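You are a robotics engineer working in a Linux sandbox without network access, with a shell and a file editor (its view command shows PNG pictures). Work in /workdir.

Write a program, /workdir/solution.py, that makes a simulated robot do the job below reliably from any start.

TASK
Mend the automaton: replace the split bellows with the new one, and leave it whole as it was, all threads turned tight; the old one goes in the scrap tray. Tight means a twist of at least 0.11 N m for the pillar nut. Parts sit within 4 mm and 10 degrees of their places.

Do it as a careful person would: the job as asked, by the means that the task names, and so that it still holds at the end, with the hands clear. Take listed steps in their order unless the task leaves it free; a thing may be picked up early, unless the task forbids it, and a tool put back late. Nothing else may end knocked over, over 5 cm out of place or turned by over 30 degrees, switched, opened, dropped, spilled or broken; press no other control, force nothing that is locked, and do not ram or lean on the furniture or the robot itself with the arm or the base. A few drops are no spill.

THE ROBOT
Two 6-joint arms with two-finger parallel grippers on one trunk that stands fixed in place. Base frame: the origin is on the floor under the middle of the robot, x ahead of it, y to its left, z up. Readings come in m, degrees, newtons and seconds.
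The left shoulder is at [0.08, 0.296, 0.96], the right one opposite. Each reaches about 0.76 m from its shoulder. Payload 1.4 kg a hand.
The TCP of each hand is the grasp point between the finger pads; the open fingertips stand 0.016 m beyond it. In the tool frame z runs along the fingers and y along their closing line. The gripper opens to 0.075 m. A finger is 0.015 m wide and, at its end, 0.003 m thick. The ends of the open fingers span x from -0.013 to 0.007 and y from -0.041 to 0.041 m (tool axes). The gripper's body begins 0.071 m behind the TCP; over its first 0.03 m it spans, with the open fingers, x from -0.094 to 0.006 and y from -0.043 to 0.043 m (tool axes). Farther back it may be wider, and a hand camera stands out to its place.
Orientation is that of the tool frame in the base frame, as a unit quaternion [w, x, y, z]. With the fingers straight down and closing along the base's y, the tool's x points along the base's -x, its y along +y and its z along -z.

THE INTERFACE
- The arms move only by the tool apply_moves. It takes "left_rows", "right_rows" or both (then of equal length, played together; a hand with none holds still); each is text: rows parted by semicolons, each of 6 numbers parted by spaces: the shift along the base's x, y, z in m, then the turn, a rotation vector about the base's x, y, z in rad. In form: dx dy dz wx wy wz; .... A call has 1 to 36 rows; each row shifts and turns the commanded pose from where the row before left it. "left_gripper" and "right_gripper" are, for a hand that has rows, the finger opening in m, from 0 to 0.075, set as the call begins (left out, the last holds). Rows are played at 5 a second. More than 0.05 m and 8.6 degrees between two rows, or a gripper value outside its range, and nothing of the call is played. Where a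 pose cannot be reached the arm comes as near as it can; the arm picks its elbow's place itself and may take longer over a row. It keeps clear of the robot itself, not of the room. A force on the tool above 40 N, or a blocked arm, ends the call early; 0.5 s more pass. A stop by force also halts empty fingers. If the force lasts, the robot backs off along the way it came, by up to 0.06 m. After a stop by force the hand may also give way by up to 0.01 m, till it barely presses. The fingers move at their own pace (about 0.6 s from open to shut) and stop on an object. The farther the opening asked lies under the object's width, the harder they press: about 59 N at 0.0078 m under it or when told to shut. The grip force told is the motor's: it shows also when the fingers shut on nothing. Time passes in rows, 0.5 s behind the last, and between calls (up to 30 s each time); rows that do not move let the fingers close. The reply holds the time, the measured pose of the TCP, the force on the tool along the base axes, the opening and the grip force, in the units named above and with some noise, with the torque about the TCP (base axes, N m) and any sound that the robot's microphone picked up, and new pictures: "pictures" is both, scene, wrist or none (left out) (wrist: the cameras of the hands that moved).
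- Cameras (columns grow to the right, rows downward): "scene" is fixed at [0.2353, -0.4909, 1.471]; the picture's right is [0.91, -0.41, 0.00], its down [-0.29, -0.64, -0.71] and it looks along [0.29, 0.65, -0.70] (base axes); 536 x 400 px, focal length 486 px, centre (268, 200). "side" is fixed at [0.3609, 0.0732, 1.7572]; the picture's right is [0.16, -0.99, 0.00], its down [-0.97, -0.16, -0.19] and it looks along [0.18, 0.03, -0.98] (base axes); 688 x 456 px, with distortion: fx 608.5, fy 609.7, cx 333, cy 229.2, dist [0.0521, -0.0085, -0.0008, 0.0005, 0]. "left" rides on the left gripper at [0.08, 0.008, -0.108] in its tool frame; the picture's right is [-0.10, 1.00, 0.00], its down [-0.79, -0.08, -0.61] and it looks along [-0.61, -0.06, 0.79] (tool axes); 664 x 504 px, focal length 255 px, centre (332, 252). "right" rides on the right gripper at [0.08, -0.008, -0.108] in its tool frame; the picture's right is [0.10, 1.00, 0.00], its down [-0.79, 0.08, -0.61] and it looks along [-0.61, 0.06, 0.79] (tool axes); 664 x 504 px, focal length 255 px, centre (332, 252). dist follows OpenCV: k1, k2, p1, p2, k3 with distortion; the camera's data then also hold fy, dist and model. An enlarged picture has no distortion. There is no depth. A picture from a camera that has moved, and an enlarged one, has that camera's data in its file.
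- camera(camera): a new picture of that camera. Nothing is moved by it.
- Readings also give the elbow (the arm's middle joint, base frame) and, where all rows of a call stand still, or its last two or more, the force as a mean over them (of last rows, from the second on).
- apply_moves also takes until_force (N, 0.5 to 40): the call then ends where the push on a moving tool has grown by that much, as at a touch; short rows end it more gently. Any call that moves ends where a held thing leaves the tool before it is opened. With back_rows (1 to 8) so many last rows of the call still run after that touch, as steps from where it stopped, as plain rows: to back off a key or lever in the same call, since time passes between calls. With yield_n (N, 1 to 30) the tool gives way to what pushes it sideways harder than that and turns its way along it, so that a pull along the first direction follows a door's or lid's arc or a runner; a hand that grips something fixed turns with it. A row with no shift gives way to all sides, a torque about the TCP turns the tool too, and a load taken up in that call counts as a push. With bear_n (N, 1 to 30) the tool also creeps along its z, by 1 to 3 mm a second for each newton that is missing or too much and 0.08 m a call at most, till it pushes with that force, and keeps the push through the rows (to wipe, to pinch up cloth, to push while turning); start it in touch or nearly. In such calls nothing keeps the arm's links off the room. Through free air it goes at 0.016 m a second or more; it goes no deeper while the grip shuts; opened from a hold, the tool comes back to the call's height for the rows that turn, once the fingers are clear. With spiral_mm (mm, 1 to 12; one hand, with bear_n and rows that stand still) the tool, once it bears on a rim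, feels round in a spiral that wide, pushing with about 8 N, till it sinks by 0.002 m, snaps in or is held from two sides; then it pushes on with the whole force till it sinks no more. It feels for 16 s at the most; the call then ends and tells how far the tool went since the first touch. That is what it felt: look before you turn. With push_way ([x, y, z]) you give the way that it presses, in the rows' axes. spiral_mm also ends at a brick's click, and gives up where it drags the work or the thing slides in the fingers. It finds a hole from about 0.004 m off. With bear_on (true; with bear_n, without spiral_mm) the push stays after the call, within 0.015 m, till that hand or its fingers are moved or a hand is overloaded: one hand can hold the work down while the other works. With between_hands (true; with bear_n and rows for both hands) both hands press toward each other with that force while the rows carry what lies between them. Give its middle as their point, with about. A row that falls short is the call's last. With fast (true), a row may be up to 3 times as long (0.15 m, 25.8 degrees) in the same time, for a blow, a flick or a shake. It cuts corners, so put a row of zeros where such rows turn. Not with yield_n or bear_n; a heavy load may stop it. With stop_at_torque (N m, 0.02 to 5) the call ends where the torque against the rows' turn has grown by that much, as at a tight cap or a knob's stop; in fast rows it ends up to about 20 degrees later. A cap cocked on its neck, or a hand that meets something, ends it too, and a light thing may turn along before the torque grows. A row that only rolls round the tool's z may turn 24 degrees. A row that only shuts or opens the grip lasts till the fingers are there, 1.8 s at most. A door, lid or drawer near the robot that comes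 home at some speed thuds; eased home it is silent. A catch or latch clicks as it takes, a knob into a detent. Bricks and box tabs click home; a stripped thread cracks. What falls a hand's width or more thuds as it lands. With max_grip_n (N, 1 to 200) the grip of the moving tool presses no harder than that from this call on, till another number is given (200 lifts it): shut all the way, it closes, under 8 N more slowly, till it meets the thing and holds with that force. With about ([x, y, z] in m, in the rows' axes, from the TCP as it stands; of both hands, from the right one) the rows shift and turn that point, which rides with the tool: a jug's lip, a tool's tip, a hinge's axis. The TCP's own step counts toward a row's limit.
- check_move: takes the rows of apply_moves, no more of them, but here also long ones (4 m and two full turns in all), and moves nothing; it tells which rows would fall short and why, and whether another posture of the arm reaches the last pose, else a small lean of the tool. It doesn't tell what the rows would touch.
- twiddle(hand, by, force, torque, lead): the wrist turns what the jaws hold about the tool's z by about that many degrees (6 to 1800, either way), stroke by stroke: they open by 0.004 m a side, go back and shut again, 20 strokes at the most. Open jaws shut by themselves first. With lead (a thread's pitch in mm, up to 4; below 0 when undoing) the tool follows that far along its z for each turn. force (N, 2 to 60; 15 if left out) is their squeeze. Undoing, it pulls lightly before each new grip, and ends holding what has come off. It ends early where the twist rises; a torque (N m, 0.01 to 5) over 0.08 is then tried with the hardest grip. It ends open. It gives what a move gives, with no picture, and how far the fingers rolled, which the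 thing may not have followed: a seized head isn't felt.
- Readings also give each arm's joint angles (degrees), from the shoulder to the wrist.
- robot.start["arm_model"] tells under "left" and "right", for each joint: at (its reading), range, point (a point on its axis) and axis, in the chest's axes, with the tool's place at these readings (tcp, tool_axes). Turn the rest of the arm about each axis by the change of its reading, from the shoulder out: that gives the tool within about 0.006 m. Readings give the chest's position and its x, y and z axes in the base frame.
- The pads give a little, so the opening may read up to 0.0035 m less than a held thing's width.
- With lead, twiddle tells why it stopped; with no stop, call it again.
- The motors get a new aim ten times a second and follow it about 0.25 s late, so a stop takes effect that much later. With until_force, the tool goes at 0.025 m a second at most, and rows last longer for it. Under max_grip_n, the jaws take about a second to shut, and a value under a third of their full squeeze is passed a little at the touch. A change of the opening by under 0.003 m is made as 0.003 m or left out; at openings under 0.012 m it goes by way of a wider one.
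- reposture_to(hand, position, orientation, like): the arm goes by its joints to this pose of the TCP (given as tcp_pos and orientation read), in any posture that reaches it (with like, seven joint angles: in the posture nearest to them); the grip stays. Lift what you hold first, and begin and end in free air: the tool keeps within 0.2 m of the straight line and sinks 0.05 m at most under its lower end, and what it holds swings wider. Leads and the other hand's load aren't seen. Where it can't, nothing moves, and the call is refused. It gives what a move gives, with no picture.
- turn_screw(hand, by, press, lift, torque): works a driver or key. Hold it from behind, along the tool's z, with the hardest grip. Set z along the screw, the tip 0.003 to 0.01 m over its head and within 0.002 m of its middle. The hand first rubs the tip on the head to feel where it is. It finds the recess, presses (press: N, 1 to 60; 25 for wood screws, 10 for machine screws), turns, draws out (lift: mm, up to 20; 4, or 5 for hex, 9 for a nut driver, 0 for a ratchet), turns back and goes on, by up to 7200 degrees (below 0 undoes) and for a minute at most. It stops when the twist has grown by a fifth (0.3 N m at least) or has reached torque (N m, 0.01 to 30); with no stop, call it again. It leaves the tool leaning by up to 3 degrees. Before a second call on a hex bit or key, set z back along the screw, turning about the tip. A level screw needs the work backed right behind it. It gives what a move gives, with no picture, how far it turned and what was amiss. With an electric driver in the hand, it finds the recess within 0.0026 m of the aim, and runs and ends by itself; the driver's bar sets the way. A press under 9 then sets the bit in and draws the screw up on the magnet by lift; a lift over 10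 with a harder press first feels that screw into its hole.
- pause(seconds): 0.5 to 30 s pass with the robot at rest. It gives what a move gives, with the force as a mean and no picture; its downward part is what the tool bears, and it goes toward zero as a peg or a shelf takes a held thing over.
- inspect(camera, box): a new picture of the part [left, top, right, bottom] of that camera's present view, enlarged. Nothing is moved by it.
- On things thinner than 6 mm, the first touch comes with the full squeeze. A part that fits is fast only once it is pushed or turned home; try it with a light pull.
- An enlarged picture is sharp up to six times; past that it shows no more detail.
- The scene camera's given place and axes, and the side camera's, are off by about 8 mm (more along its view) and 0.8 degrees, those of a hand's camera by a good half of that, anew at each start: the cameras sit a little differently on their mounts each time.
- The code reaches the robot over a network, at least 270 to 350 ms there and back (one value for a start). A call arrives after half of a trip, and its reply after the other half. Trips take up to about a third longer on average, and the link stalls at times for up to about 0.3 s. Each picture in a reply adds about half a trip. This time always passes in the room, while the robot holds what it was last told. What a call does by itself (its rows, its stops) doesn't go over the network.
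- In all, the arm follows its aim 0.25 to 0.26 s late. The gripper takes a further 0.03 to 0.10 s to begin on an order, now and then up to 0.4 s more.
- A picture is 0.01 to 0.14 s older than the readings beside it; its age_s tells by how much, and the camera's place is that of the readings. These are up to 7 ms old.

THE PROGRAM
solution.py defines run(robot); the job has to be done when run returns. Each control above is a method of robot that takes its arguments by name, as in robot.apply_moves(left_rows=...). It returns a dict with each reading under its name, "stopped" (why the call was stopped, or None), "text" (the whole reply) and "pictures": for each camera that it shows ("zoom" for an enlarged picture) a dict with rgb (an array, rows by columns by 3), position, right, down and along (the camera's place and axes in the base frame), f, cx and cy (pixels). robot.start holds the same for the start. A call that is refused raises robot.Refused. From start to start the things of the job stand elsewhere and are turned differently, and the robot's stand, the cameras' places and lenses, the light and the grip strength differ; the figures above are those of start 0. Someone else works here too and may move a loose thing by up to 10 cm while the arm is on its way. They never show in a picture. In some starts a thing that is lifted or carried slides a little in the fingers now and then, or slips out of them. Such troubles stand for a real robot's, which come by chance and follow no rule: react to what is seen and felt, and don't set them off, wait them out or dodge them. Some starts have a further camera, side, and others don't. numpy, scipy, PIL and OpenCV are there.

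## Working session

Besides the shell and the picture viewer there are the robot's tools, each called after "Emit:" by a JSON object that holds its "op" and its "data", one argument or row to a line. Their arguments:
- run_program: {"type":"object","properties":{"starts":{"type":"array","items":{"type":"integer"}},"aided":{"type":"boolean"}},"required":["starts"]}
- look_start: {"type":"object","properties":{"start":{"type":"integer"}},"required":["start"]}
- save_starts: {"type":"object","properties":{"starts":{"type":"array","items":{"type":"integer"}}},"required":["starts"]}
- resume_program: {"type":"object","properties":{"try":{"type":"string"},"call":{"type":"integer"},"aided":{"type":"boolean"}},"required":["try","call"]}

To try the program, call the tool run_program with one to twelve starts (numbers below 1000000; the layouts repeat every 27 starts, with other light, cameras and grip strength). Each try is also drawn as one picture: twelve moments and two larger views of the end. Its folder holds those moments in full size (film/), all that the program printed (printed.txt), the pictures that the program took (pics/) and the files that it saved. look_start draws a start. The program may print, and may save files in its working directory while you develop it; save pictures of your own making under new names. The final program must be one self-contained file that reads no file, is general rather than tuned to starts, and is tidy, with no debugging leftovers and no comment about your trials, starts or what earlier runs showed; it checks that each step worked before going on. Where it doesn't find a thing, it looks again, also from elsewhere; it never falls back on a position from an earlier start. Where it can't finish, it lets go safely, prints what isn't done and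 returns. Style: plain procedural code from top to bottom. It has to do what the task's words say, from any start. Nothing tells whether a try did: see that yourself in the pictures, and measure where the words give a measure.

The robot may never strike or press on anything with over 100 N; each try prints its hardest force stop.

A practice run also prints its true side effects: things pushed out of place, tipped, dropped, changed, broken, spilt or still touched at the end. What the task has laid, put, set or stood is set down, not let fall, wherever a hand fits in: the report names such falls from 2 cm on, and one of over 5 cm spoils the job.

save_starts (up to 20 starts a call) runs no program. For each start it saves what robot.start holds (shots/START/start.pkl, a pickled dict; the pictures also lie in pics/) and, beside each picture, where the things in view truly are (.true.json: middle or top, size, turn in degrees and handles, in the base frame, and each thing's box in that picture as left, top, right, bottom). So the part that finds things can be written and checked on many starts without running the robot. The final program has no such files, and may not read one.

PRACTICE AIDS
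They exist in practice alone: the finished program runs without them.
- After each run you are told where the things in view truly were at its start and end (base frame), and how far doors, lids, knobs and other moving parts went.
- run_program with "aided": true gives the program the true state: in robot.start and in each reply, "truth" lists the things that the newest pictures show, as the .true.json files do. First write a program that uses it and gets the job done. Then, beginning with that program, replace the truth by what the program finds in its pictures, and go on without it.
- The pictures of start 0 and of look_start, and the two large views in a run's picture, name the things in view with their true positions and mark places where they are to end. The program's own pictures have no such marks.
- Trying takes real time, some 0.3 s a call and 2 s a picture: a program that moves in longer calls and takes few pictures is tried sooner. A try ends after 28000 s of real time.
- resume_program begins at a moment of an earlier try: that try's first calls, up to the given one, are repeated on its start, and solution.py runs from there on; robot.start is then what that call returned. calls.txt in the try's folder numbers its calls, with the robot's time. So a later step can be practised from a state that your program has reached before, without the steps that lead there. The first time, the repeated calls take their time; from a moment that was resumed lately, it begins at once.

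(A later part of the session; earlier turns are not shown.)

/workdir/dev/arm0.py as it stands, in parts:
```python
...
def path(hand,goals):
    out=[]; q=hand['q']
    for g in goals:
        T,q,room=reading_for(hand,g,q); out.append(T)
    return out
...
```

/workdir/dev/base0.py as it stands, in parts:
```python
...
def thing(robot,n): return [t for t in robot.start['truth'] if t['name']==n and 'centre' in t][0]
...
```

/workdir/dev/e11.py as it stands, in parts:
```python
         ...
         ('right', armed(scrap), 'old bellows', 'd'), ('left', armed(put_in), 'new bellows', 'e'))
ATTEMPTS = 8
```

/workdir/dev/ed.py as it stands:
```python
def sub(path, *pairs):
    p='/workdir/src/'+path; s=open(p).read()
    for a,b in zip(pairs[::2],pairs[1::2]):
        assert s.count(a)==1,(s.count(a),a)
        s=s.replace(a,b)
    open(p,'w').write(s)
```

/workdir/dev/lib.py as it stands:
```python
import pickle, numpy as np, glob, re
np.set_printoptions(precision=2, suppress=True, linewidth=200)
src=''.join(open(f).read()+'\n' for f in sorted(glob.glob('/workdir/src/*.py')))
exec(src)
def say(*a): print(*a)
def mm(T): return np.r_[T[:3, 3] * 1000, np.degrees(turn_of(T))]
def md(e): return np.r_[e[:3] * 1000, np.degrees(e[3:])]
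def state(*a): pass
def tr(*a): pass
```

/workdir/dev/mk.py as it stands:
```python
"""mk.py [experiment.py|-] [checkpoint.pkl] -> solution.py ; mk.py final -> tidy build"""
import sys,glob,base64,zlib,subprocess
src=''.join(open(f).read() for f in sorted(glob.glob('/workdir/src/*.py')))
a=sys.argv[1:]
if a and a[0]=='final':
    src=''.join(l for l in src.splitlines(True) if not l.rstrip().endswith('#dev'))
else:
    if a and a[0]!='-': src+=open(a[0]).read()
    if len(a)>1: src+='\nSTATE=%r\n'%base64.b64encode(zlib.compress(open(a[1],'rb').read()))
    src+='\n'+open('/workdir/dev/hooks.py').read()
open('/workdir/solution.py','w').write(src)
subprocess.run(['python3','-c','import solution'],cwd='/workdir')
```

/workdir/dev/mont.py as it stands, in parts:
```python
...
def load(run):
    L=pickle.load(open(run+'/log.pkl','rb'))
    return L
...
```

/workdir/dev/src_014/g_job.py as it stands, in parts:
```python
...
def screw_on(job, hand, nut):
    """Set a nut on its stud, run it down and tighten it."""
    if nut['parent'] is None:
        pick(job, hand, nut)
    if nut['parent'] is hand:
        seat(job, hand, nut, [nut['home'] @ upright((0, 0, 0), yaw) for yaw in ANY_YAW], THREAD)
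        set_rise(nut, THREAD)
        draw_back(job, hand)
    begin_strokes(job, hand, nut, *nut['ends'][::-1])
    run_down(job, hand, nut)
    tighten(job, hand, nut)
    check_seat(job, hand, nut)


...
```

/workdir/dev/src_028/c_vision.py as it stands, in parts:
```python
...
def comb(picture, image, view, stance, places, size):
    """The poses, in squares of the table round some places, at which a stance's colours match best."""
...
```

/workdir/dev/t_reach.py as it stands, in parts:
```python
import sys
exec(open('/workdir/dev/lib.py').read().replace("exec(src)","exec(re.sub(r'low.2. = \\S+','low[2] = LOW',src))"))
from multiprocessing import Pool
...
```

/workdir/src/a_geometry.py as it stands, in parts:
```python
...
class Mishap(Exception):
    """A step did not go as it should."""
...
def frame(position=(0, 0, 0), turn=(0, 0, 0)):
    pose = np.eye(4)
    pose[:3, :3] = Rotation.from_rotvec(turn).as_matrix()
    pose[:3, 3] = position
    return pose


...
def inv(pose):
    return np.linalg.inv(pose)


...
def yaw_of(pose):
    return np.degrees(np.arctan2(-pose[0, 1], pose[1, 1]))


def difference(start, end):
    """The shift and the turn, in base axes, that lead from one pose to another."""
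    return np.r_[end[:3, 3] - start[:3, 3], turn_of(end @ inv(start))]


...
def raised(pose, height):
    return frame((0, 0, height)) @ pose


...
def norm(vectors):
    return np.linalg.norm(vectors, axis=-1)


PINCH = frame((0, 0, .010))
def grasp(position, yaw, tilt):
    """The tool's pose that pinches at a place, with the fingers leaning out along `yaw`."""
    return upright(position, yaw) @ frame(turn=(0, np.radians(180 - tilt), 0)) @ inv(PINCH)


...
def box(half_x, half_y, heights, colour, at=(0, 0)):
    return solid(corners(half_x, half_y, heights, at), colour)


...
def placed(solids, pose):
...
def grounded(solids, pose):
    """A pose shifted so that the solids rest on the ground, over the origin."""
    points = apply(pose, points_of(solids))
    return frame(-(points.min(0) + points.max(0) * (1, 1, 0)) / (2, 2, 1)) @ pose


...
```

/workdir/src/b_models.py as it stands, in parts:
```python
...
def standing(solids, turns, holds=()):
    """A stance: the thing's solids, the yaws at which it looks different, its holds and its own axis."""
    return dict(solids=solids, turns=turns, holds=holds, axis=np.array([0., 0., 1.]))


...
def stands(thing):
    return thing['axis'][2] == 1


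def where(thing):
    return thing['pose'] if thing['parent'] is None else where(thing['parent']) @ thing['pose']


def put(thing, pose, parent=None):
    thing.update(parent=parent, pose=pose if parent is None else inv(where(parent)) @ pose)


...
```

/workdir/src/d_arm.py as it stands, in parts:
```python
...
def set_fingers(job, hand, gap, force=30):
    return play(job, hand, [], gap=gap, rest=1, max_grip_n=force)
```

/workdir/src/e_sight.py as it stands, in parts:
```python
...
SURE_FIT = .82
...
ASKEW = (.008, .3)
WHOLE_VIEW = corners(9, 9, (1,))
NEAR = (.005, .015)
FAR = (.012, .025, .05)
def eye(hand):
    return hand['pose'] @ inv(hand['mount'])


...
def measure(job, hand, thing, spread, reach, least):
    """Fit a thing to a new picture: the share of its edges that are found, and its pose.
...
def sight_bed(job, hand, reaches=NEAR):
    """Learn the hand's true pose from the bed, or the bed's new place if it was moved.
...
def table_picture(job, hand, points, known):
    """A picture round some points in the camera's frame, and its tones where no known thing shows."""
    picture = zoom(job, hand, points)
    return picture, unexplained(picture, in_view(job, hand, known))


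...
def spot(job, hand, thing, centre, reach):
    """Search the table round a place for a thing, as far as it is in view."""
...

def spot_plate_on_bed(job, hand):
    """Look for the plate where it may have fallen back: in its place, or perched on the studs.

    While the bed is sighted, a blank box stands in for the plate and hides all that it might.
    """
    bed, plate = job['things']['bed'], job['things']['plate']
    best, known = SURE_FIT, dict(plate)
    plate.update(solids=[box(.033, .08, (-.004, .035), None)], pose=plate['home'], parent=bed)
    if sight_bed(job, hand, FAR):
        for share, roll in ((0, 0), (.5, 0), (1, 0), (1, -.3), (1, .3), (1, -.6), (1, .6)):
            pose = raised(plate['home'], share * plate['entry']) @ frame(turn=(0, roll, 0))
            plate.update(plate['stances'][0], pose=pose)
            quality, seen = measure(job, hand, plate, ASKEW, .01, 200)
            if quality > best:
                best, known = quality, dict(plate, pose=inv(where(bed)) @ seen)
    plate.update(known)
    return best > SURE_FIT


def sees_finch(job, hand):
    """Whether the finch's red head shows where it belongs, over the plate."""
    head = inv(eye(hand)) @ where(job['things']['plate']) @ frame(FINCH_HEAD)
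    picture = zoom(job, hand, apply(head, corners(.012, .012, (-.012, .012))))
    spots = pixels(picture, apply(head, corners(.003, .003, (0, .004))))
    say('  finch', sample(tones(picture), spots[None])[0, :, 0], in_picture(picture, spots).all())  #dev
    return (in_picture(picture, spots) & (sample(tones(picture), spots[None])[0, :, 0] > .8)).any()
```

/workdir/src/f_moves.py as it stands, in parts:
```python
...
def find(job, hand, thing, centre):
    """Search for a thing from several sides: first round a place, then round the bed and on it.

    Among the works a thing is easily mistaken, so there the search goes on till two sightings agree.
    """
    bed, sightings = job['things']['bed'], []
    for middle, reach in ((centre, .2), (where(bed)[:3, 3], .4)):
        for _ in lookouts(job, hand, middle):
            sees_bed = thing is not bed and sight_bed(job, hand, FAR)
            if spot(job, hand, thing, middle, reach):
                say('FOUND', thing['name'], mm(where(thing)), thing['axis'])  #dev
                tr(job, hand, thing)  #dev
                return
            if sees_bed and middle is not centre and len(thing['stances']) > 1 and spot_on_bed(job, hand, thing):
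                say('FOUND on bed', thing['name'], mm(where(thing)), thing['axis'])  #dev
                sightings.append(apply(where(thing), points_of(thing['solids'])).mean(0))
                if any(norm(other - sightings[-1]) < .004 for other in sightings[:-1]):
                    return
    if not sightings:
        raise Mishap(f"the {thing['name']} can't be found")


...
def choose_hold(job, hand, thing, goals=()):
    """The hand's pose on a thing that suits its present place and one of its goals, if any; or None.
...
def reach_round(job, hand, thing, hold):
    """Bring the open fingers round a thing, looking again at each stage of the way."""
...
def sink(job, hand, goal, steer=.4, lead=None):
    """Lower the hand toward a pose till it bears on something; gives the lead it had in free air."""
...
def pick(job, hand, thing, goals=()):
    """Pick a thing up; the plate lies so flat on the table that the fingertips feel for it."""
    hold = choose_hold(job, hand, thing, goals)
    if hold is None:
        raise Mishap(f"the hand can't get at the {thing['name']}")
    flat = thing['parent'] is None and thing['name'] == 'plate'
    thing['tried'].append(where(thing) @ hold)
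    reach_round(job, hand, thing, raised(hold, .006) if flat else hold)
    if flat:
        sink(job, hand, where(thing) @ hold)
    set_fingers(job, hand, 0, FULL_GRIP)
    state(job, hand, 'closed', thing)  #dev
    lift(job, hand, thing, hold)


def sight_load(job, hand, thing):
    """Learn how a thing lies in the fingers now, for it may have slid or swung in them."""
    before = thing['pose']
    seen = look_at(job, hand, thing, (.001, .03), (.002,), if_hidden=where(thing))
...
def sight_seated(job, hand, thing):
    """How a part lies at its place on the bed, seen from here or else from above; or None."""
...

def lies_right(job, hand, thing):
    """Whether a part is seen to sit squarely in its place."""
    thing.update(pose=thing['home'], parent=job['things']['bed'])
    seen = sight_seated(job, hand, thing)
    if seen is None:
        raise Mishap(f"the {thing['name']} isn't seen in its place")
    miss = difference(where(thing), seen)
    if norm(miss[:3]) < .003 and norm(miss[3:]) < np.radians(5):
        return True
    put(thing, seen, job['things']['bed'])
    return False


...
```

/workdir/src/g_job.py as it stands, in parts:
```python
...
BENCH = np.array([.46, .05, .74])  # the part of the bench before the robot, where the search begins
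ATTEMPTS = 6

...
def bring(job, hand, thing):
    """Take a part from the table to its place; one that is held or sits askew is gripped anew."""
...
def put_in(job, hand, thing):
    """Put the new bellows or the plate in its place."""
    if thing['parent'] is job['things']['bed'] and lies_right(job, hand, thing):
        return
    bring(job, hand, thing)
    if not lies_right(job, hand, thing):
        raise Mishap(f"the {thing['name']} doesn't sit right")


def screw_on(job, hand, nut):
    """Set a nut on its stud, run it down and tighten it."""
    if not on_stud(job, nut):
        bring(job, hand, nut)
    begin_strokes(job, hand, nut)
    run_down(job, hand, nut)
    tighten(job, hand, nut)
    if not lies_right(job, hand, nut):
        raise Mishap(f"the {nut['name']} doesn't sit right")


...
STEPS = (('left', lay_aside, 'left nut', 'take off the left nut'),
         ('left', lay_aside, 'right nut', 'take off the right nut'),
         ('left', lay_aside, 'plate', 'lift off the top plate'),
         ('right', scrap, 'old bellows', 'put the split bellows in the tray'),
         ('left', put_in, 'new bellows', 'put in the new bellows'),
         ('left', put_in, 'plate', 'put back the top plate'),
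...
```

View /workdir/dev/out.png

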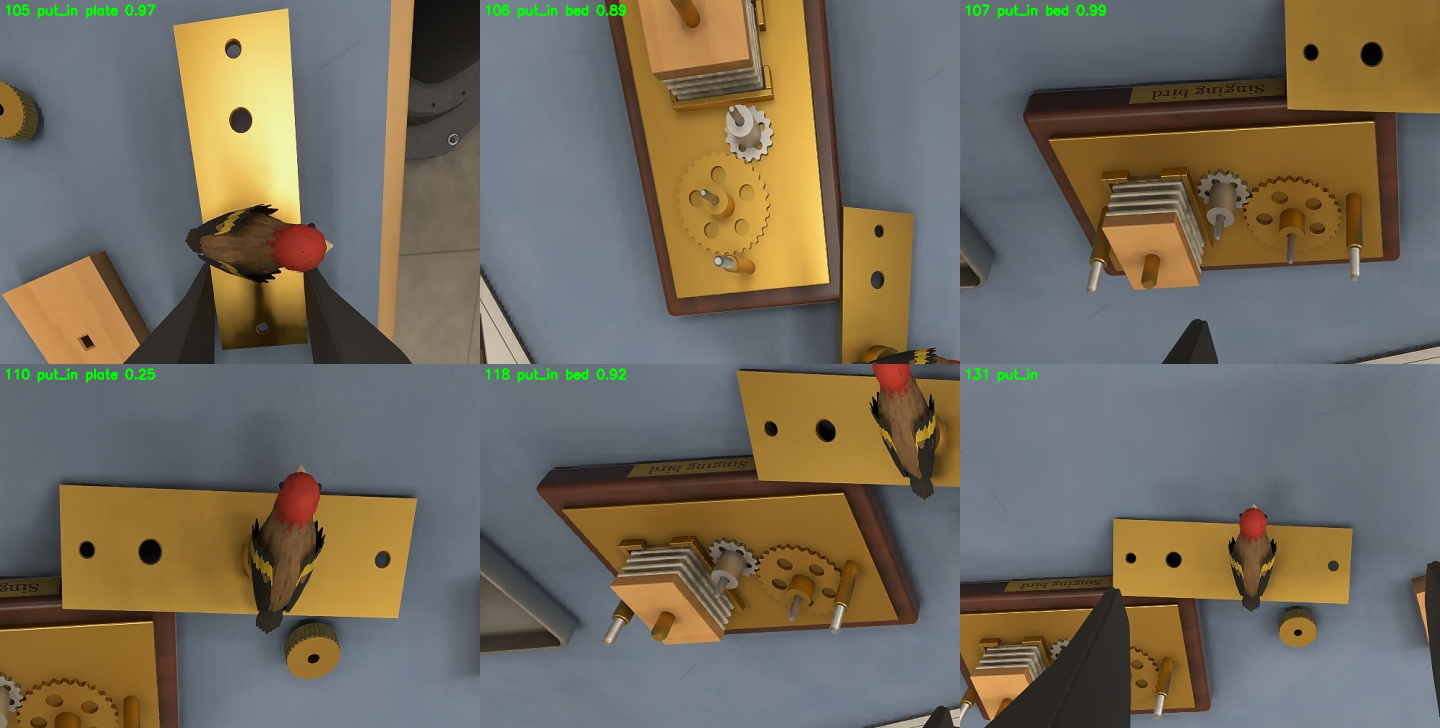

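```bash
cd /workdir && cat src/c_vision.py; cat dev/e16.py; grep -n "129[0-9]\.\|130[0-2]\." runs/034_start122/calls.txt
```

```text
# ---------------------------------------------------------------- fitting edges in pictures

COLOUR_WEIGHT = np.array([2., 1., .7], np.float32)


def camera_pose(picture):
    return from_axes(picture['position'], [picture['right'], picture['down'], picture['along']])


def pixels(picture, points):
    centre = (picture['cx'] - .5, picture['cy'] - .5)
    return points[..., :2] / np.maximum(points[..., 2:], 1e-3) * picture['f'] + centre


def rays(picture, spots):
    centre = (picture['cx'] - .5, picture['cy'] - .5)
    return np.concatenate([(spots - centre) / picture['f'], np.ones_like(spots[..., :1])], -1)


def in_picture(picture, spots):
    height, width = picture['rgb'].shape[:2]
    return (spots > 4).all(-1) & (spots < (width - 5, height - 5)).all(-1)


def tones(picture):
    if 'tones' not in picture:
        light = cv2.GaussianBlur(picture['rgb'].astype(np.float32), (0, 0), .8) + 10
        red, green, blue = cv2.split(light)
        picture['tones'] = np.log(np.dstack([red / green, green / blue, light.mean(2) / 100]))
    return picture['tones']


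def sample(image, spots):
    spots = spots.astype(np.float32)
    return cv2.remap(image, spots[..., 0], spots[..., 1], cv2.INTER_LINEAR,
                     borderMode=cv2.BORDER_REPLICATE)


def cast(solids, ways):
    """The depth and the colour that rays from the origin meet."""
    depth = np.full(len(ways), 9.)
    colour = np.tile(TABLE, (len(ways), 1))
    for body in solids:
        slope = ways @ body['planes'][:, :3].T
        slope[np.abs(slope) < 1e-9] = 1e-9
        reach = -body['planes'][:, 3] / slope
        entries = np.where(slope < 0, reach, -9)
        entry = entries.max(1)
        hit = (entry < np.where(slope > 0, reach, 9).min(1)) & (entry > 0) & (entry < depth)
        depth[hit] = entry[hit]
        colour[hit] = body['colours'][entries[hit].argmax(1)]
    return depth, colour


def outline(solids, spacing):
    """Points on the silhouettes and creases that face the origin, with their directions."""
    points, ways = [], []
    for body in solids:
        front = np.einsum('ijk,ik->ij', body['normals'], body['ends'][:, 0]) < 0
        sharp = np.einsum('ik,ik->i', body['normals'][:, 0], body['normals'][:, 1]) < .6
        ends = body['ends'][(front[:, 0] != front[:, 1]) | (front[:, 0] & sharp)]
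        if body['colour'] and len(ends):
            lengths = norm(ends[:, 1] - ends[:, 0])
            along = (ends[:, 1] - ends[:, 0]) / lengths[:, None]
            total = np.cumsum(lengths)
            marks = np.arange(spacing / 2, total[-1], spacing)
            edge = np.searchsorted(total, marks)
            points.append(ends[edge, 1] - along[edge] * (total[edge] - marks)[:, None])
            ways.append(along[edge])
    return np.vstack(points), np.vstack(ways)


def normals_at(picture, points, ways):
    along = pixels(picture, points + 1e-4 * ways) - pixels(picture, points)
    return along[:, ::-1] * (1, -1) / np.maximum(norm(along), 1e-9)[:, None]


def expected_edges(picture, solids, pose, others, spacing):
    """Visible edge points: in the thing's frame, as pixels, their normals and colour steps."""
    seen = placed(solids, pose)
    points, ways = outline(seen, spacing)
    spots, normals = pixels(picture, points), normals_at(picture, points, ways)
    keep = (points[:, 2] > .02) & in_picture(picture, spots)
    points, spots, normals = points[keep], spots[keep], normals[keep]
    before, on, after = [cast(seen + others, rays(picture, spots + side * normals))
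                         for side in (-1.5, 0, 1.5)]
    steps = (after[1] - before[1]) * COLOUR_WEIGHT
    keep = (on[0] > points[:, 2] - .0008) & (np.nan_to_num(norm(steps)) > .15)
    return apply(inv(pose), points[keep]), spots[keep], normals[keep], steps[keep]


def seek_edges(picture, spots, normals, steps, reach):
    """How far along each normal the expected colour step lies, and a weight for it."""
    offsets = np.arange(-reach - 2, reach + 3)
    lines = sample(tones(picture), spots[:, None] + normals[:, None] * offsets[:, None])
    rise = np.einsum('ijk,ik->ij', (lines[:, 2:] - lines[:, :-2]) * COLOUR_WEIGHT,
                     steps / norm(steps)[:, None] ** 2)
    middle = rise[:, 1:-1]
    peak = (middle >= rise[:, :-2]) & (middle >= rise[:, 2:])
    score = np.minimum(middle, .6) * np.exp(-.5 * (offsets[2:-2] / reach) ** 2) * peak
    best = score.argmax(1)
    a, b, c = [rise[np.arange(len(spots)), best + k] for k in range(3)]
    fraction = np.clip(.5 * (a - c) / np.minimum(a - 2 * b + c, -1e-6), -.5, .5)
    return offsets[best + 2] + fraction, (score.max(1) > .1) * np.minimum(norm(steps), .8)


def refine(pose, misses, weights, prior, spread):
    """Robust least squares for a pose that is known beforehand to within `spread`."""
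    stiffness = 1 / np.square(spread)
    for rounds in range(8):
        miss = misses(pose)
        slopes = np.array([misses(pose @ frame(e[:3], e[3:])) - miss
                           for e in np.eye(6) * 1e-5]).T / 1e-5
        weighted = slopes.T * .3 * weights / (1 + miss ** 2) ** (1 if rounds < 3 else 1.5)
        off = inv(prior) @ pose
        change = -np.linalg.solve(weighted @ slopes + np.diag(stiffness),
                                  weighted @ miss + np.r_[off[:3, 3], turn_of(off)] * stiffness)
        pose = pose @ frame(change[:3], change[3:])
    return pose


def fit(picture, solids, others, prior, spread, start, reaches, spacing, least=20):
    """A thing's pose in the camera's frame, and the share of its edges that are found.

    The share is -1 if fewer than `least` points of its edges can be seen from here.
    """
    pose = start
    for reach in reaches:
        points, spots, normals, steps = expected_edges(picture, solids, pose, others, spacing)
        if len(points) < least:
            return pose, -1
        scale = picture['f'] / np.median(apply(pose, points)[:, 2])
        span = reach * scale
        offsets, weights = seek_edges(picture, spots, normals, steps, int(max(3, span)))
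        found = spots + normals * offsets[:, None]

        def misses(trial):
            return ((pixels(picture, apply(trial, points)) - found) * normals).sum(1) / max(.7, span / 4)

        pose = refine(pose, misses, weights, prior, spread)
    close = np.abs(misses(pose)) * max(.7, span / 4) < max(2, .0008 * scale)
    return pose, np.average((weights > 0) & close, weights=np.minimum(norm(steps), .8) ** 2)


def match(image, trials, across, steps):
    """How well each column of trial places shows the expected colour steps."""
    rise = np.einsum('ijk,ik->ij', sample(image, trials + across) - sample(image, trials - across),
                     steps / norm(steps)[:, None] ** 2)
    return np.average(np.clip(rise, -.2, .5), axis=0, weights=np.minimum(norm(steps), .8))


def slide(picture, solids, others, prior, spread, reach, spacing):
    """Slide a thing's outline over the picture, as far as `reach`, to where it matches best."""
    points, spots, normals, steps = expected_edges(picture, solids, prior, others, spacing)
    if len(points) < 10:
        return prior
    span = reach * picture['f'] / np.median(apply(prior, points)[:, 2])
    stride = max(2, span / 35)
    image = cv2.GaussianBlur(tones(picture), (0, 0), .75 * stride) * COLOUR_WEIGHT
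    offsets = np.arange(-span, span + 1, stride)
    shifts = np.stack(np.meshgrid(offsets, offsets), -1).reshape(-1, 2)
    middle = spots.mean(0)
    matches = []
    for roll in (-4, 0, 4):
        for scale in (.94, 1, 1.06):
            shape = scale * (spots - middle) @ upright((0, 0, 0), roll)[:2, :2].T + middle
            scores = match(image, shape[:, None] + shifts, stride * normals[:, None], steps)
            matches.append((scores.max(), shape + shifts[scores.argmax()]))
    found = max(matches, key=lambda pair: pair[0])[1]
    size = max(4, span)
    return refine(prior, lambda trial: (pixels(picture, apply(trial, points)) - found).ravel() / size,
                  size ** 2 / 4, prior, spread)


def unexplained(picture, known):
    """A wide picture's tones, balanced on the blue table and blank where known solids show."""
    image = tones(picture)
    bluest = image[image[..., 0] < np.percentile(image[..., 0], 25)]
    image = image - np.median(bluest, 0).astype(np.float32) + np.float32(TABLE)
    height, width = image.shape[:2]
    spots = np.stack(np.meshgrid(np.arange(0, width, 4), np.arange(0, height, 4)), -1) + 1.5
    hidden = cast(known, rays(picture, spots.reshape(-1, 2)))[0].reshape(spots.shape[:2]) < 9
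    hidden = cv2.dilate(cv2.resize(hidden.astype(np.uint8), (width, height)), np.ones((7, 7)))
    image[hidden > 0] = np.nan
    image[[0, -1]] = image[:, [0, -1]] = np.nan
    return image


def likeness(found, expected):
    """How well colours agree; the strong ones vary the most with the light."""
    slack = np.maximum(.6 * np.subtract(expected, TABLE), (.12, .16, .9)).astype(np.float32)
    return np.exp(-np.square((found - np.float32(expected)) / slack).sum(-1))


def rummage(picture, view, stance, level, places):
    """How well and where, among some places on a level face of brass, a stance's edges match best."""
    image = cv2.GaussianBlur(tones(picture), (0, 0), 1.5) * COLOUR_WEIGHT
    face, matches = inv(view) @ level, []
    ground = placed([box(.1, .1, (-.01, 0), BRASS, places.mean(0)[:2])], face)
    for yaw in stance['turns']:
        pose = face @ upright(places.mean(0), yaw)
        points, _, normals, steps = expected_edges(picture, stance['solids'], pose, ground, .002)
        if len(points) > 10:
            trials = pixels(picture, apply(pose, points)[:, None] + (places - places.mean(0)) @ face[:3, :3].T)
            scores = match(image, trials, 2 * normals[:, None], steps)
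            matches.append((scores.max(), level @ upright(places[scores.argmax()], yaw)))
    return max(matches, key=lambda match: match[0], default=(0, level))


def comb(picture, image, view, stance, places, size):
    """The poses, in squares of the table round some places, at which a stance's colours match best."""
    marks = np.linspace(-size / 2, size / 2, 25)
    shifts = np.array([(x, y, 0) for x in marks for y in marks])
    spacing = norm(np.ptp(points_of(stance['solids']), axis=0)) / 20
    matches = []
    for place, yaw in [(place, yaw) for place in places for yaw in stance['turns']]:
        pose = inv(view) @ upright(place, yaw)
        solids = placed(stance['solids'], pose)
        points, ways = outline(solids, spacing)
        spots = pixels(picture, points)
        across = normals_at(picture, points, ways) * max(3, size / 32 * picture['f'] / pose[2, 3])
        colours = np.array([cast(solids, rays(picture, spots + side))[1] for side in (-across, across)])
        edge = np.nan_to_num(norm(colours[0] - colours[1])) > .3
        if edge.sum() < 10 or points[:, 2].min() < .02:
            continue
        trials = pixels(picture, points[edge, None] + shifts @ view[:3, :3])
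        scores = (likeness(sample(image, trials - across[edge, None]), colours[0, edge, None])
                  * likeness(sample(image, trials + across[edge, None]), colours[1, edge, None]))
        scores = np.nan_to_num(scores).mean(0)
        matches.append((scores.max(), upright(place + shifts[scores.argmax()], yaw)))
    best = []
    for score, pose in sorted(matches, key=lambda match: -match[0]):
        if score > .1 and all(norm(pose[:3, 3] - other[:3, 3]) > .03 for other in best):
            best.append(pose)
            if len(best) < 4: say('   comb %.2f' % score, stance['axis'].round(1), mm(pose)[[0, 1, 5]].round())  #dev
    return best


def on_restore(job):
    t = job['things'][NAME]; put(t, raised(where(t), .033), job['hands']['left'])
def trial(job, hand, thing):
    if not thing.get('begun'):
        thing['begun'] = True; raise Mishap('resumed after a drop')
    lay_aside(job, hand, thing)
NAME = 'left nut'
ONLY = (('left', trial, NAME, 'x'),)
707:707 1291.7 s apply_moves
708:708 1293.6 s apply_moves
709:709 1293.9 s inspect
710:710 1299.8 s apply_moves
711:711 1301.2 s apply_moves
712:712 1302.8 s apply_moves
```

```bash
cd /workdir && python3 - <<'E'
import sys; sys.path.insert(0,'dev')
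from ed import sub
s=open('src/e_sight.py').read()
a=s.index('def spot_plate_on_bed'); b=s.index('def sees_finch')
s=s[:a]+'''def fit_plate(job, hand, guesses):
    """Fit the plate, askew if need be, from each of some guesses and keep the best; True if one fits."""
    bed, plate = job['things']['bed'], job['things']['plate']
    best, known = SURE_FIT, dict(plate)
    for guess in guesses:
        put(plate, guess, bed)
        quality, seen = measure(job, hand, plate, ASKEW, .012, 200)
        if quality > best:
            best, known = quality, dict(plate, pose=inv(where(bed)) @ seen)
    plate.update(known)
    return best > SURE_FIT


def spot_plate_on_studs(job, hand):
    """Look for the plate where it may have fallen back: in its place, or perched on the studs.

    While the bed is sighted, a blank box stands in for the plate and hides all that it might.
    """
    bed, plate = job['things']['bed'], job['things']['plate']
    known = dict(plate)
    plate.update(solids=[box(.033, .08, (-.004, .035), None)], pose=plate['home'], parent=bed)
    sees_bed = sight_bed(job, hand, FAR)
    plate.update(known)
    return sees_bed and fit_plate(job, hand, [
        where(bed) @ raised(plate['home'], share * plate['entry']) @ frame(turn=(0, roll, 0))
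        for share, roll in ((0, 0), (.5, 0), (1, 0), (1, -.3), (1, .3), (1, -.6), (1, .6))])


def spot_plate_propped(job, hand):
    """Look for the plate about where it fell, with an end or a side propped up on something."""
    plate, guesses = job['things']['plate'], []
    picture, image = table_picture(job, hand, WHOLE_VIEW, [])
    for lean in np.vstack([PROPPED, -PROPPED]):
        tilt = grounded(plate['solids'], frame(turn=lean))
        stance = standing(placed(plate['solids'], tilt), yaw_of(where(plate)) + np.arange(-40, 41, 10))
        guesses += [pose @ tilt for pose in comb(picture, image, eye(hand), stance, [where(plate)[:3, 3]], .1)[:1]]
    return fit_plate(job, hand, guesses)


'''+s[b:]
open('src/e_sight.py','w').write(s)
sub('e_sight.py','''WHOLE_VIEW =''','''PROPPED = np.radians([(9, 0, 0), (22, 0, 0), (0, 25, 0), (8, 15, 0), (8, -15, 0)])
WHOLE_VIEW =''')
sub('g_job.py','spot_plate_on_bed','spot_plate_on_studs','ATTEMPTS = 6','ATTEMPTS = 8')
sub('f_moves.py','''            if spot(job, hand, thing, middle, reach):
''','''            if (spot(job, hand, thing, middle, reach)
                    or (sees_bed and thing['name'] == 'plate' and spot_plate_propped(job, hand))):
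''')
E
cat > dev/t_prop.py <<'E'
exec(open('/workdir/dev/lib.py').read())
import sys; sys.path.insert(0,'dev'); from mont import pic
job=pickle.load(open('runs/034_start122/ck_5.pkl','rb')); L=pickle.load(open('runs/034_start122/log.pkl','rb'))
hand=job['hands']['left']; T=job['things']
def note_fit(job, hand, thing, picture, solids, others, prior, pose, quality, reach): print('q %.2f'%quality, mm(eye(hand)@prior).round(), mm(eye(hand)@pose).round(1))
wide=[i for i in range(106,200) if L[i]['pic']['f']<300]
for i in wide[:4]:
    l=L[i]; hand.update(pose=l['true'],gap=l['gap']); put(T['bed'],l['things']['bed'][0]); put(T['plate'],l['things']['plate'][0])
    near=[k for k in range(i+1,i+6) if np.allclose(L[k]['true'],l['true'])]
    print('view',i,near,mm(where(T['plate'])))
    zoom=lambda job,hand,points: pic(L[i] if points is WHOLE_VIEW or not near else L[near[0]])
    say=lambda *a:0
    print(spot_plate_propped(job,hand)); say=print
    print(choose_hold(job,hand,T['plate']) is not None)
E
python3 dev/t_prop.py
```

```text
view 108 [109, 110, 111, 112, 113] [486.37 172.2  736.01   0.     0.    -2.35]
q 0.97 [470. 202. 747.   9.  -0.  -2.] [469.3 201.1 754.7  -5.4 -30.2  -9.1]
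q 0.72 [457. 194. 763.  22.   1.   8.] [467.5 196.3 754.9  18.  -16.8  -0.9]
q 0.38 [456. 181. 746.   3.  25. -12.] [463.7 196.3 750.4  -0.9  14.2  -9.8]
q 0.82 [461. 197. 752.   8.  15.  -2.] [471.6 198.1 749.8  11.3 -31.4  -4.9]
q 0.97 [470. 197. 752.   8. -15.  -2.] [469.3 201.1 754.8  -5.4 -30.4  -9.1]
q 0.97 [465. 180. 747.  -9.   1. -12.] [469.3 201.  754.7  -5.4 -30.2  -9.1]
q 0.97 [457. 188. 763. -22.   4. -22.] [469.2 201.1 754.9  -5.6 -30.1  -9.1]
q 0.97 [475. 197. 746.  -3. -25. -12.] [469.4 201.  754.7  -5.4 -30.5  -9.1]
q 0.97 [470. 201. 752. -10. -14. -12.] [469.3 201.1 754.8  -5.5 -30.2  -9.1]
q 0.54 [461. 201. 752.  -6.  16. -12.] [462.5 201.9 748.6  -1.4  23.2 -11. ]
True
HOLD plate yaw -98 tilt 0 ease 1
True
view 119 [120, 121, 122, 123, 124] [486.37 172.2  736.01   0.     0.    -2.35]
q 0.97 [470. 206. 747.   9.  -0.  -2.] [470.3 202.4 754.    0.  -31.6  -7.8]
q 0.97 [470. 215. 763.  22.   1.   8.] [470.2 202.5 754.2   0.2 -31.8  -7.8]
q 0.46 [481. 202. 746.   3.  25. -12.] [483.2 200.3 749.9   1.3  27.9  -8.6]
q 0.97 [465. 206. 752.   8.  15.  -2.] [470.3 202.4 754.    0.1 -31.4  -7.8]
q 0.75 [474. 218. 752.   8. -15.  -2.] [473.  204.4 748.   12.9 -24.9  -5.1]
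q 0.97 [470. 205. 747.  -9.   1. -12.] [470.3 202.4 754.    0.  -31.6  -7.8]
q 0.51 [469. 213. 763. -22.   4. -22.] [469.8 211.1 758.8 -22.2  -4.5 -20.3]
q 0.97 [470. 201. 746.  -3. -25. -12.] [470.3 202.4 754.    0.  -31.9  -7.8]
q 0.96 [470. 201. 752. -10. -14. -12.] [470.3 202.4 754.1   0.  -31.8  -7.8]
q 0.57 [465. 210. 752.  -6.  16. -12.] [472.1 207.1 749.8 -22.6 -12.3 -14.9]
True
HOLD plate yaw -99 tilt 0 ease 1
True
view 130 [131, 132, 133, 134, 135] [486.37 172.2  736.01   0.     0.    -2.35]
q 0.94 [470. 202. 747.   9.  -0.  -2.] [470.3 200.6 752.9   2.3 -30.9  -7.3]
q 0.92 [457. 202. 763.  22.  -0.  -2.] [470.2 200.6 753.2   2.5 -31.   -7.2]
q 0.57 [461. 202. 746.   3.  25. -12.] [462.  202.3 745.9   9.4  29.3  -1.8]
q 0.93 [461. 202. 752.   8.  15.  -2.] [470.3 200.6 753.    2.3 -30.6  -7.3]
q 0.93 [470. 202. 752.   8. -15.  -2.] [470.2 200.6 753.1   2.3 -31.4  -7.3]
q 0.88 [470. 205. 747.  -9.   1. -12.] [470.9 202.9 753.5 -10.2 -29.5 -10.7]
q 0.84 [461. 205. 763. -22.   4. -22.] [469.9 203.4 754.2 -11.7 -27.4 -10.5]
q 0.93 [475. 201. 746.  -3. -25. -12.] [470.3 200.7 752.9   2.1 -31.5  -7.3]
q 0.88 [470. 201. 752. -10. -14. -12.] [470.8 202.9 753.6 -10.3 -29.6 -10.7]
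q 0.60 [461. 189. 752.  -6.  16. -12.] [462.  188.1 763.9  -2.9 -15.2  -9. ]
True
HOLD plate yaw -99 tilt 0 ease 1
True
view 139 [140, 141, 142, 143, 144] [486.37 172.2  736.01   0.     0.    -2.35]
q 0.98 [470. 202. 747.   9.  -0.  -2.] [470.5 198.5 754.3  -3.6 -28.6  -8.4]
q 0.56 [461. 173. 763.  22.  -0.  -2.] [460.9 178.8 769.2  -0.4   0.2  -8.5]
q 0.96 [477. 189. 746.   3.  25. -12.] [470.3 198.3 754.8  -3.8 -28.7  -8.4]
q 0.44 [465. 202. 752.   8.  15.  -2.] [469.7 204.7 742.9  17.9  18.1   0.7]
q 0.98 [470. 193. 752.   8. -15.  -2.] [470.5 198.4 754.4  -3.6 -28.6  -8.4]
q 0.98 [470. 193. 747.  -9.   1. -12.] [470.5 198.5 754.4  -3.6 -28.6  -8.4]
q 0.57 [461. 172. 763. -22.   4. -22.] [464.8 182.3 761.8 -22.8  -5.8 -14.1]
q 0.98 [475. 197. 746.  -3. -25. -12.] [470.5 198.5 754.4  -3.6 -28.7  -8.4]
q 0.98 [470. 193. 752. -10. -14. -12.] [470.5 198.4 754.5  -3.6 -28.7  -8.4]
q 0.98 [465. 197. 752.  -6.  16. -12.] [470.5 198.5 754.4  -3.6 -28.5  -8.4]
True
HOLD plate yaw -98 tilt 0 ease 1
True
```

```bash
cd /workdir && python3 - <<'E'
import sys; sys.path.insert(0,'dev')
from ed import sub
sub('f_moves.py','''    """Pick a thing up; the plate lies so flat on the table that the fingertips feel for it."""
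''','''    """Pick a thing up. The plate is so thin that the fingertips feel for the table beside it."""
''','''    flat = thing['parent'] is None and thing['name'] == 'plate'
    thing['tried'].append(where(thing) @ hold)
    reach_round(job, hand, thing, raised(hold, .006) if flat else hold)
    if flat:
        sink(job, hand, where(thing) @ hold)
''','''    thing['tried'].append(where(thing) @ hold)
    height = (where(thing) @ hold @ PINCH)[2, 3] - where(job['things']['bed'])[2, 3]
    slope = abs(where(thing)[2, 0])
    if thing['name'] == 'plate' and (thing['parent'] is None or height < .008 + .04 * slope):
        reach_round(job, hand, thing, raised(hold, .006 + .014 * slope))
        lead = sink(job, hand, where(thing) @ hold)
        if slope > .1:
            set_fingers(job, hand, thing['width'] + .003)
            sink(job, hand, where(thing) @ hold, 0, lead)
    else:
        reach_round(job, hand, thing, hold)
''')
E
cat > dev/e20.py <<'E'

def on_restore(job):
    job['things']['plate'].update(parent=job['hands']['left'], pose=inv(grasp((0, .031, .0055), 90, -20)))
def trial(job, hand, thing):
    if not job.get('begun'):
        job['begun'] = True; raise Mishap('resumed after a drop')
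    put_in(job, hand, thing)
ONLY = (('left', trial, 'plate', 'x'), STEPS[-1])
E
python3 dev/mk.py dev/e20.py runs/034_start122/ck_5.pkl
```

```text
(no output)
```

Emit:
{"op": "resume_program", "data": {
  "try": "034_start122",
  "call": 710,
  "aided": true
}}

```text
start 122: the program ran to its end; ended at 2517 s after 592 calls; force stops 0; side effects: none; picture: runs/038_start122/film.png
truly, at the start (base frame, m): great wheel middle [0.538, 0.12, 0.772], turned -90.0 degrees; song pinion middle [0.519, 0.088, 0.774], turned -90.0 degrees; new bellows middle [0.425, 0.155, 0.765], turned -8.0 degrees; top plate middle [0.53, 0.09, 0.809], turned -90.0 degrees; pillar nut middle [0.53, 0.152, 0.811], turned -90.0 degrees; pillar nut middle [0.53, 0.028, 0.811], turned -90.0 degrees; clockwork finch middle [0.531, 0.102, 0.837], turned -90.0 degrees; split bellows middle [0.53, 0.054, 0.789], turned -90.0 degrees; scrap top [0.537, -0.128, 0.744], turned -88.0 degrees; scrap tray middle [0.537, -0.128, 0.751], turned -88.0 degrees; finch rest middle [0.502, 0.367, 0.749], turned -72.0 degrees; movement bed middle [0.53, 0.09, 0.779], turned -90.0 degrees
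truly, at the end (base frame, m): great wheel middle [0.538, 0.12, 0.772], turned -107.0 degrees; song pinion middle [0.512, 0.094, 0.774], turned -105.0 degrees; new bellows middle [0.514, 0.058, 0.789], turned -104.0 degrees; top plate middle [0.461, 0.205, 0.749], turned -97.0 degrees; pillar nut middle [0.516, 0.24, 0.747], turned 180.0 degrees; pillar nut middle [0.451, -0.046, 0.747], turned 29.0 degrees; clockwork finch middle [0.463, 0.216, 0.777], turned -97.0 degrees; split bellows middle [0.541, -0.127, 0.769], turned -118.0 degrees; scrap top [0.537, -0.128, 0.744], turned -88.0 degrees; finch rest middle [0.502, 0.367, 0.749], turned -72.0 degrees; scrap tray middle [0.537, -0.128, 0.751], turned -88.0 degrees; movement bed middle [0.523, 0.093, 0.779], turned -104.0 degrees
Trying again: resumed after a drop.
Trying again: the fingers have missed the plate.
Trying again: the bed can't be found.
Trying again: the bed can't be found.
Trying again: the bed can't be found.
Trying again: the bed can't be found.
Trying again: the bed can't be found.
Stopped: the bed can't be found. Not done: x; see the finch in its place.
```

```bash
cd /workdir && grep -v "comb\|go height" runs/038_start122/log.txt | sed -E 's/ +/ /g' | cut -c1-190 | sed -n '12,75p'
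```

```text
 #11 look l plate q 0.31 reach 0.015 [ 1. -0.5 0.2 0.1 0. -0.3]
 #13 look l plate q 0.98 reach 0.012 [ 2.1 3.3 4.8 -13.6 -29.5 -8.5]
 #14 look l plate q 0.74 reach 0.012 [ 7.1 0.1 0.3 5.6 -29. -13.7]
 #15 look l plate q 0.34 reach 0.012 [ 1. 7.3 2.1 6. -2.5 7.8]
 #16 look l plate q 0.59 reach 0.012 [ 5.5 4.3 -2.9 9.7 -5. 4.5]
 #17 look l plate q 0.99 reach 0.012 [ 1.7 3.3 0.1 -10.9 -14.7 -8.5]
 #18 look l plate q 0.98 reach 0.012 [ 2.2 -0.3 4.7 1.2 -31.3 6.2]
 #19 look l plate q 0.59 reach 0.012 [ 10.2 6.1 -7.5 15.1 -26.7 18.2]
 #20 look l plate q 0.99 reach 0.012 [-6.9 -4.6 6.2 -2.6 -5.5 3.4]
 #21 look l plate q 0.99 reach 0.012 [ 1.8 -0.3 0. 3.1 -16.7 5.7]
 #22 look l plate q 0.56 reach 0.012 [ 9. -0.7 -9.2 4. -2.5 1.6]
FOUND plate [471.24 201.06 751.95 -3.98 -30.64 -8.8 ] [0. 0. 1.]
 TR [('top plate', [0.457, 0.201, 0.759], -95.0, 31), ('movement ', [0.529, 0.09, 0.779], -90.0, 0)]
 #23 look l bed q 0.94 reach 0.012 [-0.3 -0.6 0.4 0. -0.1 -0.2]
 finch [1. 1.02 1.04 0.87 0.99 0.85 0.29 0.28] True
 #25 look l bed q 0.61 reach 0.005 [-0.7 0.1 0.4 0.1 -0.1 -0.1]
 #26 look l bed q 0.61 reach 0.015 [-0.5 0.2 0.3 0.1 -0.1 -0.1]
 #27 look l bed q 0.64 reach 0.005 [ 0.4 -0. -0.8 -0. -0.2 -0.1]
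 #28 look l bed q 0.64 reach 0.015 [ 0.2 -0.1 -0.8 -0. -0.3 -0.1]
 #29 look l bed q 0.61 reach 0.005 [-2.2 0.3 -2.8 -0.6 -0.8 -0. ]
 #30 look l bed q 0.61 reach 0.015 [-2.2 0.5 -3.2 -0.6 -0.9 -0.1]
 #31 look l bed q 0.76 reach 0.005 [ 4.2 0. -2.4 0. 0.9 -0.2]
 #32 look l plate q 0.71 reach 0.005 [-0.5 3.4 1.1 0.6 -1.2 0.5]
 #33 look l plate q 0.70 reach 0.015 [-0.2 3.4 0.8 0.2 -0.3 0.3]
 TR [('top plate', [0.457, 0.201, 0.759], -95.0, 31), ('movement ', [0.529, 0.09, 0.779], -90.0, 0)]
 #34 look l plate q 0.89 reach 0.005 [ 5.1 -0.1 -8.9 0.3 -0.2 0.3]
 TR [('top plate', [0.457, 0.201, 0.759], -95.0, 31), ('movement ', [0.529, 0.09, 0.779], -90.0, 0)]
HOLD plate yaw 87 tilt 20 ease 1
 #35 look l bed q 0.89 reach 0.012 [-0.6 -0.8 0.7 0.2 -0. -0.1]
 #36 look l bed q 0.83 reach 0.005 [-0.3 -0.1 -0.5 0.2 -0. -0. ]
 #37 look l bed q 0.79 reach 0.005 [ 0.3 -0.1 0.4 0.1 0.1 -0.1]
 round t 1380.8 pinch [ 4.8 30.9 57.2] yaw 90 lag [-0.3 1.5 -2.5] F [-8.3, 0.6, 0.5] Tz 0.05 gap 0.0618 thing [ 5.1 0.2 51.7 0.3 -0.2 0.3] 
 closed t 1382.3 pinch [ 8.4 30.8 56.2] yaw 91 lag [-3.8 1.5 -1.2] F [1.2, 0.9, 1.3] Tz -0.19 gap 0.0035 thing [ 5.1 0.2 51.7 0.3 -0.2 0.3] 
MISHAP the fingers have missed the plate
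 TR [('top plate', [0.457, 0.201, 0.759], -95.0, 31), ('movement ', [0.529, 0.09, 0.779], -90.0, 0)]
===== trial plate 1382.3
 #38 look l bed q 0.23 reach 0.012 [ -8.4 -25.9 -9.8 3. -2.2 5.2]
 #39 look l bed q 0.27 reach 0.025 [-15.5 -38.5 -19.1 5.9 -5.6 7.3]
 #40 look l bed q 0.33 reach 0.05 [-42. -31.7 -18.6 3.7 -6. 10.6]
 #41 look l bed q 0.21 reach 0.012 [ -3.6 -23.5 6.6 3.3 3.2 4.7]
 #42 look l bed q 0.22 reach 0.025 [-14.6 -31.8 12.4 5.2 1. 6.3]
 #43 look l bed q 0.31 reach 0.05 [-22.3 -11.3 6.8 1.2 6.6 7.8]
 #44 look l bed q -1.00 reach 0.012 [ 0. 0. 0. -0. 0. -0.]
 #45 look l bed q -1.00 reach 0.025 [ 0. 0. 0. -0. 0. -0.]
 #46 look l bed q -1.00 reach 0.05 [ 0. 0. 0. -0. 0. -0.]
 #47 look l bed q 0.24 reach 0.012 [ 0.4 7.1 -3. -0.6 -2.7 6.6]
 #48 look l bed q 0.25 reach 0.025 [ 4.1 -3.3 5.7 1.5 -1.1 5.5]
 #49 look l bed q 0.33 reach 0.05 [ 2.5 -3.2 5.6 1.4 -1.7 5.6]
 #50 look l bed q 0.24 reach 0.012 [ 8.3 -0.5 10.8 -3.4 0.8 6.1]
 #51 look l bed q 0.30 reach 0.025 [ 4.2 -10.7 -5.3 -1.8 -3.1 7.8]
 #52 look l bed q 0.31 reach 0.05 [ 6.5 -12. -6.8 -1.2 -3. 7.4]
 #53 look l bed q 0.23 reach 0.012 [-8.8 1. 9.1 -1.4 -0.4 6.1]
 #54 look l bed q 0.21 reach 0.025 [-7.8 2.4 10. -1.8 -0.6 5.3]
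 #55 look l bed q 0.27 reach 0.05 [-8.3 2.8 6.8 -2. -0.9 5.5]
 #56 look l bed q 0.24 reach 0.012 [ 2. 4. 4.9 -1.1 -1.6 3.4]
 #57 look l bed q 0.28 reach 0.025 [ 2.6 4.2 7.5 -1.1 -1.5 3.7]
 #58 look l bed q 0.35 reach 0.05 [ 0.6 5.8 5.4 -1.4 -2.2 4.2]
 #61 look l bed q 0.77 reach 0.015 [ 1. 2.7 0.2 -0.2 0.3 -1.5]
 #62 look l bed q 0.78 reach 0.015 [-0.3 3.9 0.1 -0.2 0.3 -1.5]
 #64 look l bed q 0.36 reach 0.015 [-5.2 29.6 6.5 -2.6 -1.6 -2.3]
 #65 look l bed q 0.30 reach 0.015 [-14.3 5.9 4.7 -0.5 -4.6 5.4]
 #67 look l bed q 0.35 reach 0.015 [-22. -10.3 4.5 0.9 -4.1 -0.8]
 #68 look l bed q 0.29 reach 0.015 [-22.5 -8.3 7.5 -0.1 -3.6 -1.2]
 #71 look l bed q 0.79 reach 0.015 [ 2.2 1.7 1.5 0. 0.1 -1.3]
```

```bash
cd /workdir && python3 - <<'E'
import sys; sys.path.insert(0,'dev')
from ed import sub
sub('f_moves.py','''def lies_right(job, hand, thing):
    """Whether a part is seen to sit squarely in its place."""
    thing.update(pose=thing['home'], parent=job['things']['bed'])
    seen = sight_seated(job, hand, thing)
    if seen is None:
        raise Mishap(f"the {thing['name']} isn't seen in its place")
    miss = difference(where(thing), seen)
    if norm(miss[:3]) < .003 and norm(miss[3:]) < np.radians(5):
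        return True
    put(thing, seen, job['things']['bed'])
    return False
''','''def in_place(job, thing):
    miss = difference(thing['home'], thing['pose'])
    return (thing['parent'] is job['things']['bed'] and stands(thing)
            and norm(miss[:3]) < .003 and norm(miss[3:]) < np.radians(5))


def check_seat(job, hand, thing):
    """Make sure that a part is seen to sit squarely in its place."""
    thing['pose'] = thing['home']
    seen = sight_seated(job, hand, thing)
    if seen is None:
        raise Mishap(f"the {thing['name']} isn't seen in its place")
    put(thing, seen, job['things']['bed'])
    if not in_place(job, thing):
        raise Mishap(f"the {thing['name']} doesn't sit right")
    thing['pose'] = thing['home']
''')
sub('g_job.py','''    if thing['parent'] is job['things']['bed'] and lies_right(job, hand, thing):
        return
    bring(job, hand, thing)
    if not lies_right(job, hand, thing):
        raise Mishap(f"the {thing['name']} doesn't sit right")
''','''    if not in_place(job, thing):
        bring(job, hand, thing)
    check_seat(job, hand, thing)
''','''    if not lies_right(job, hand, nut):
        raise Mishap(f"the {nut['name']} doesn't sit right")
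''','''    check_seat(job, hand, nut)
''')
E
python3 dev/mk.py dev/e20.py runs/034_start122/ck_5.pkl
```

```text
(no output)
```

Emit:
{"op": "resume_program", "data": {
  "try": "034_start122",
  "call": 710,
  "aided": true
}}

```text
start 122: the program ran to its end; ended at 1510 s after 146 calls; force stops 0; side effects: none; picture: runs/039_start122/film.png
truly, at the start (base frame, m): great wheel middle [0.538, 0.12, 0.772], turned -90.0 degrees; song pinion middle [0.519, 0.088, 0.774], turned -90.0 degrees; new bellows middle [0.425, 0.155, 0.765], turned -8.0 degrees; top plate middle [0.53, 0.09, 0.809], turned -90.0 degrees; pillar nut middle [0.53, 0.152, 0.811], turned -90.0 degrees; pillar nut middle [0.53, 0.028, 0.811], turned -90.0 degrees; clockwork finch middle [0.531, 0.102, 0.837], turned -90.0 degrees; split bellows middle [0.53, 0.054, 0.789], turned -90.0 degrees; scrap top [0.537, -0.128, 0.744], turned -88.0 degrees; scrap tray middle [0.537, -0.128, 0.751], turned -88.0 degrees; finch rest middle [0.502, 0.367, 0.749], turned -72.0 degrees; movement bed middle [0.53, 0.09, 0.779], turned -90.0 degrees
truly, at the end (base frame, m): great wheel middle [0.537, 0.12, 0.772], turned -90.0 degrees; song pinion middle [0.518, 0.088, 0.774], turned -90.0 degrees; new bellows middle [0.529, 0.054, 0.789], turned -90.0 degrees; top plate middle [0.529, 0.089, 0.809], turned -90.0 degrees; pillar nut middle [0.516, 0.24, 0.747], turned 180.0 degrees; pillar nut middle [0.451, -0.046, 0.747], turned 29.0 degrees; clockwork finch middle [0.53, 0.101, 0.837], turned -90.0 degrees; split bellows middle [0.541, -0.127, 0.769], turned -118.0 degrees; scrap top [0.537, -0.128, 0.744], turned -88.0 degrees; finch rest middle [0.502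, 0.367, 0.749], turned -72.0 degrees; scrap tray middle [0.537, -0.128, 0.751], turned -88.0 degrees; movement bed middle [0.529, 0.09, 0.779], turned -90.0 degrees
Trying again: resumed after a drop.
The bellows is changed and both nuts are tight.
```

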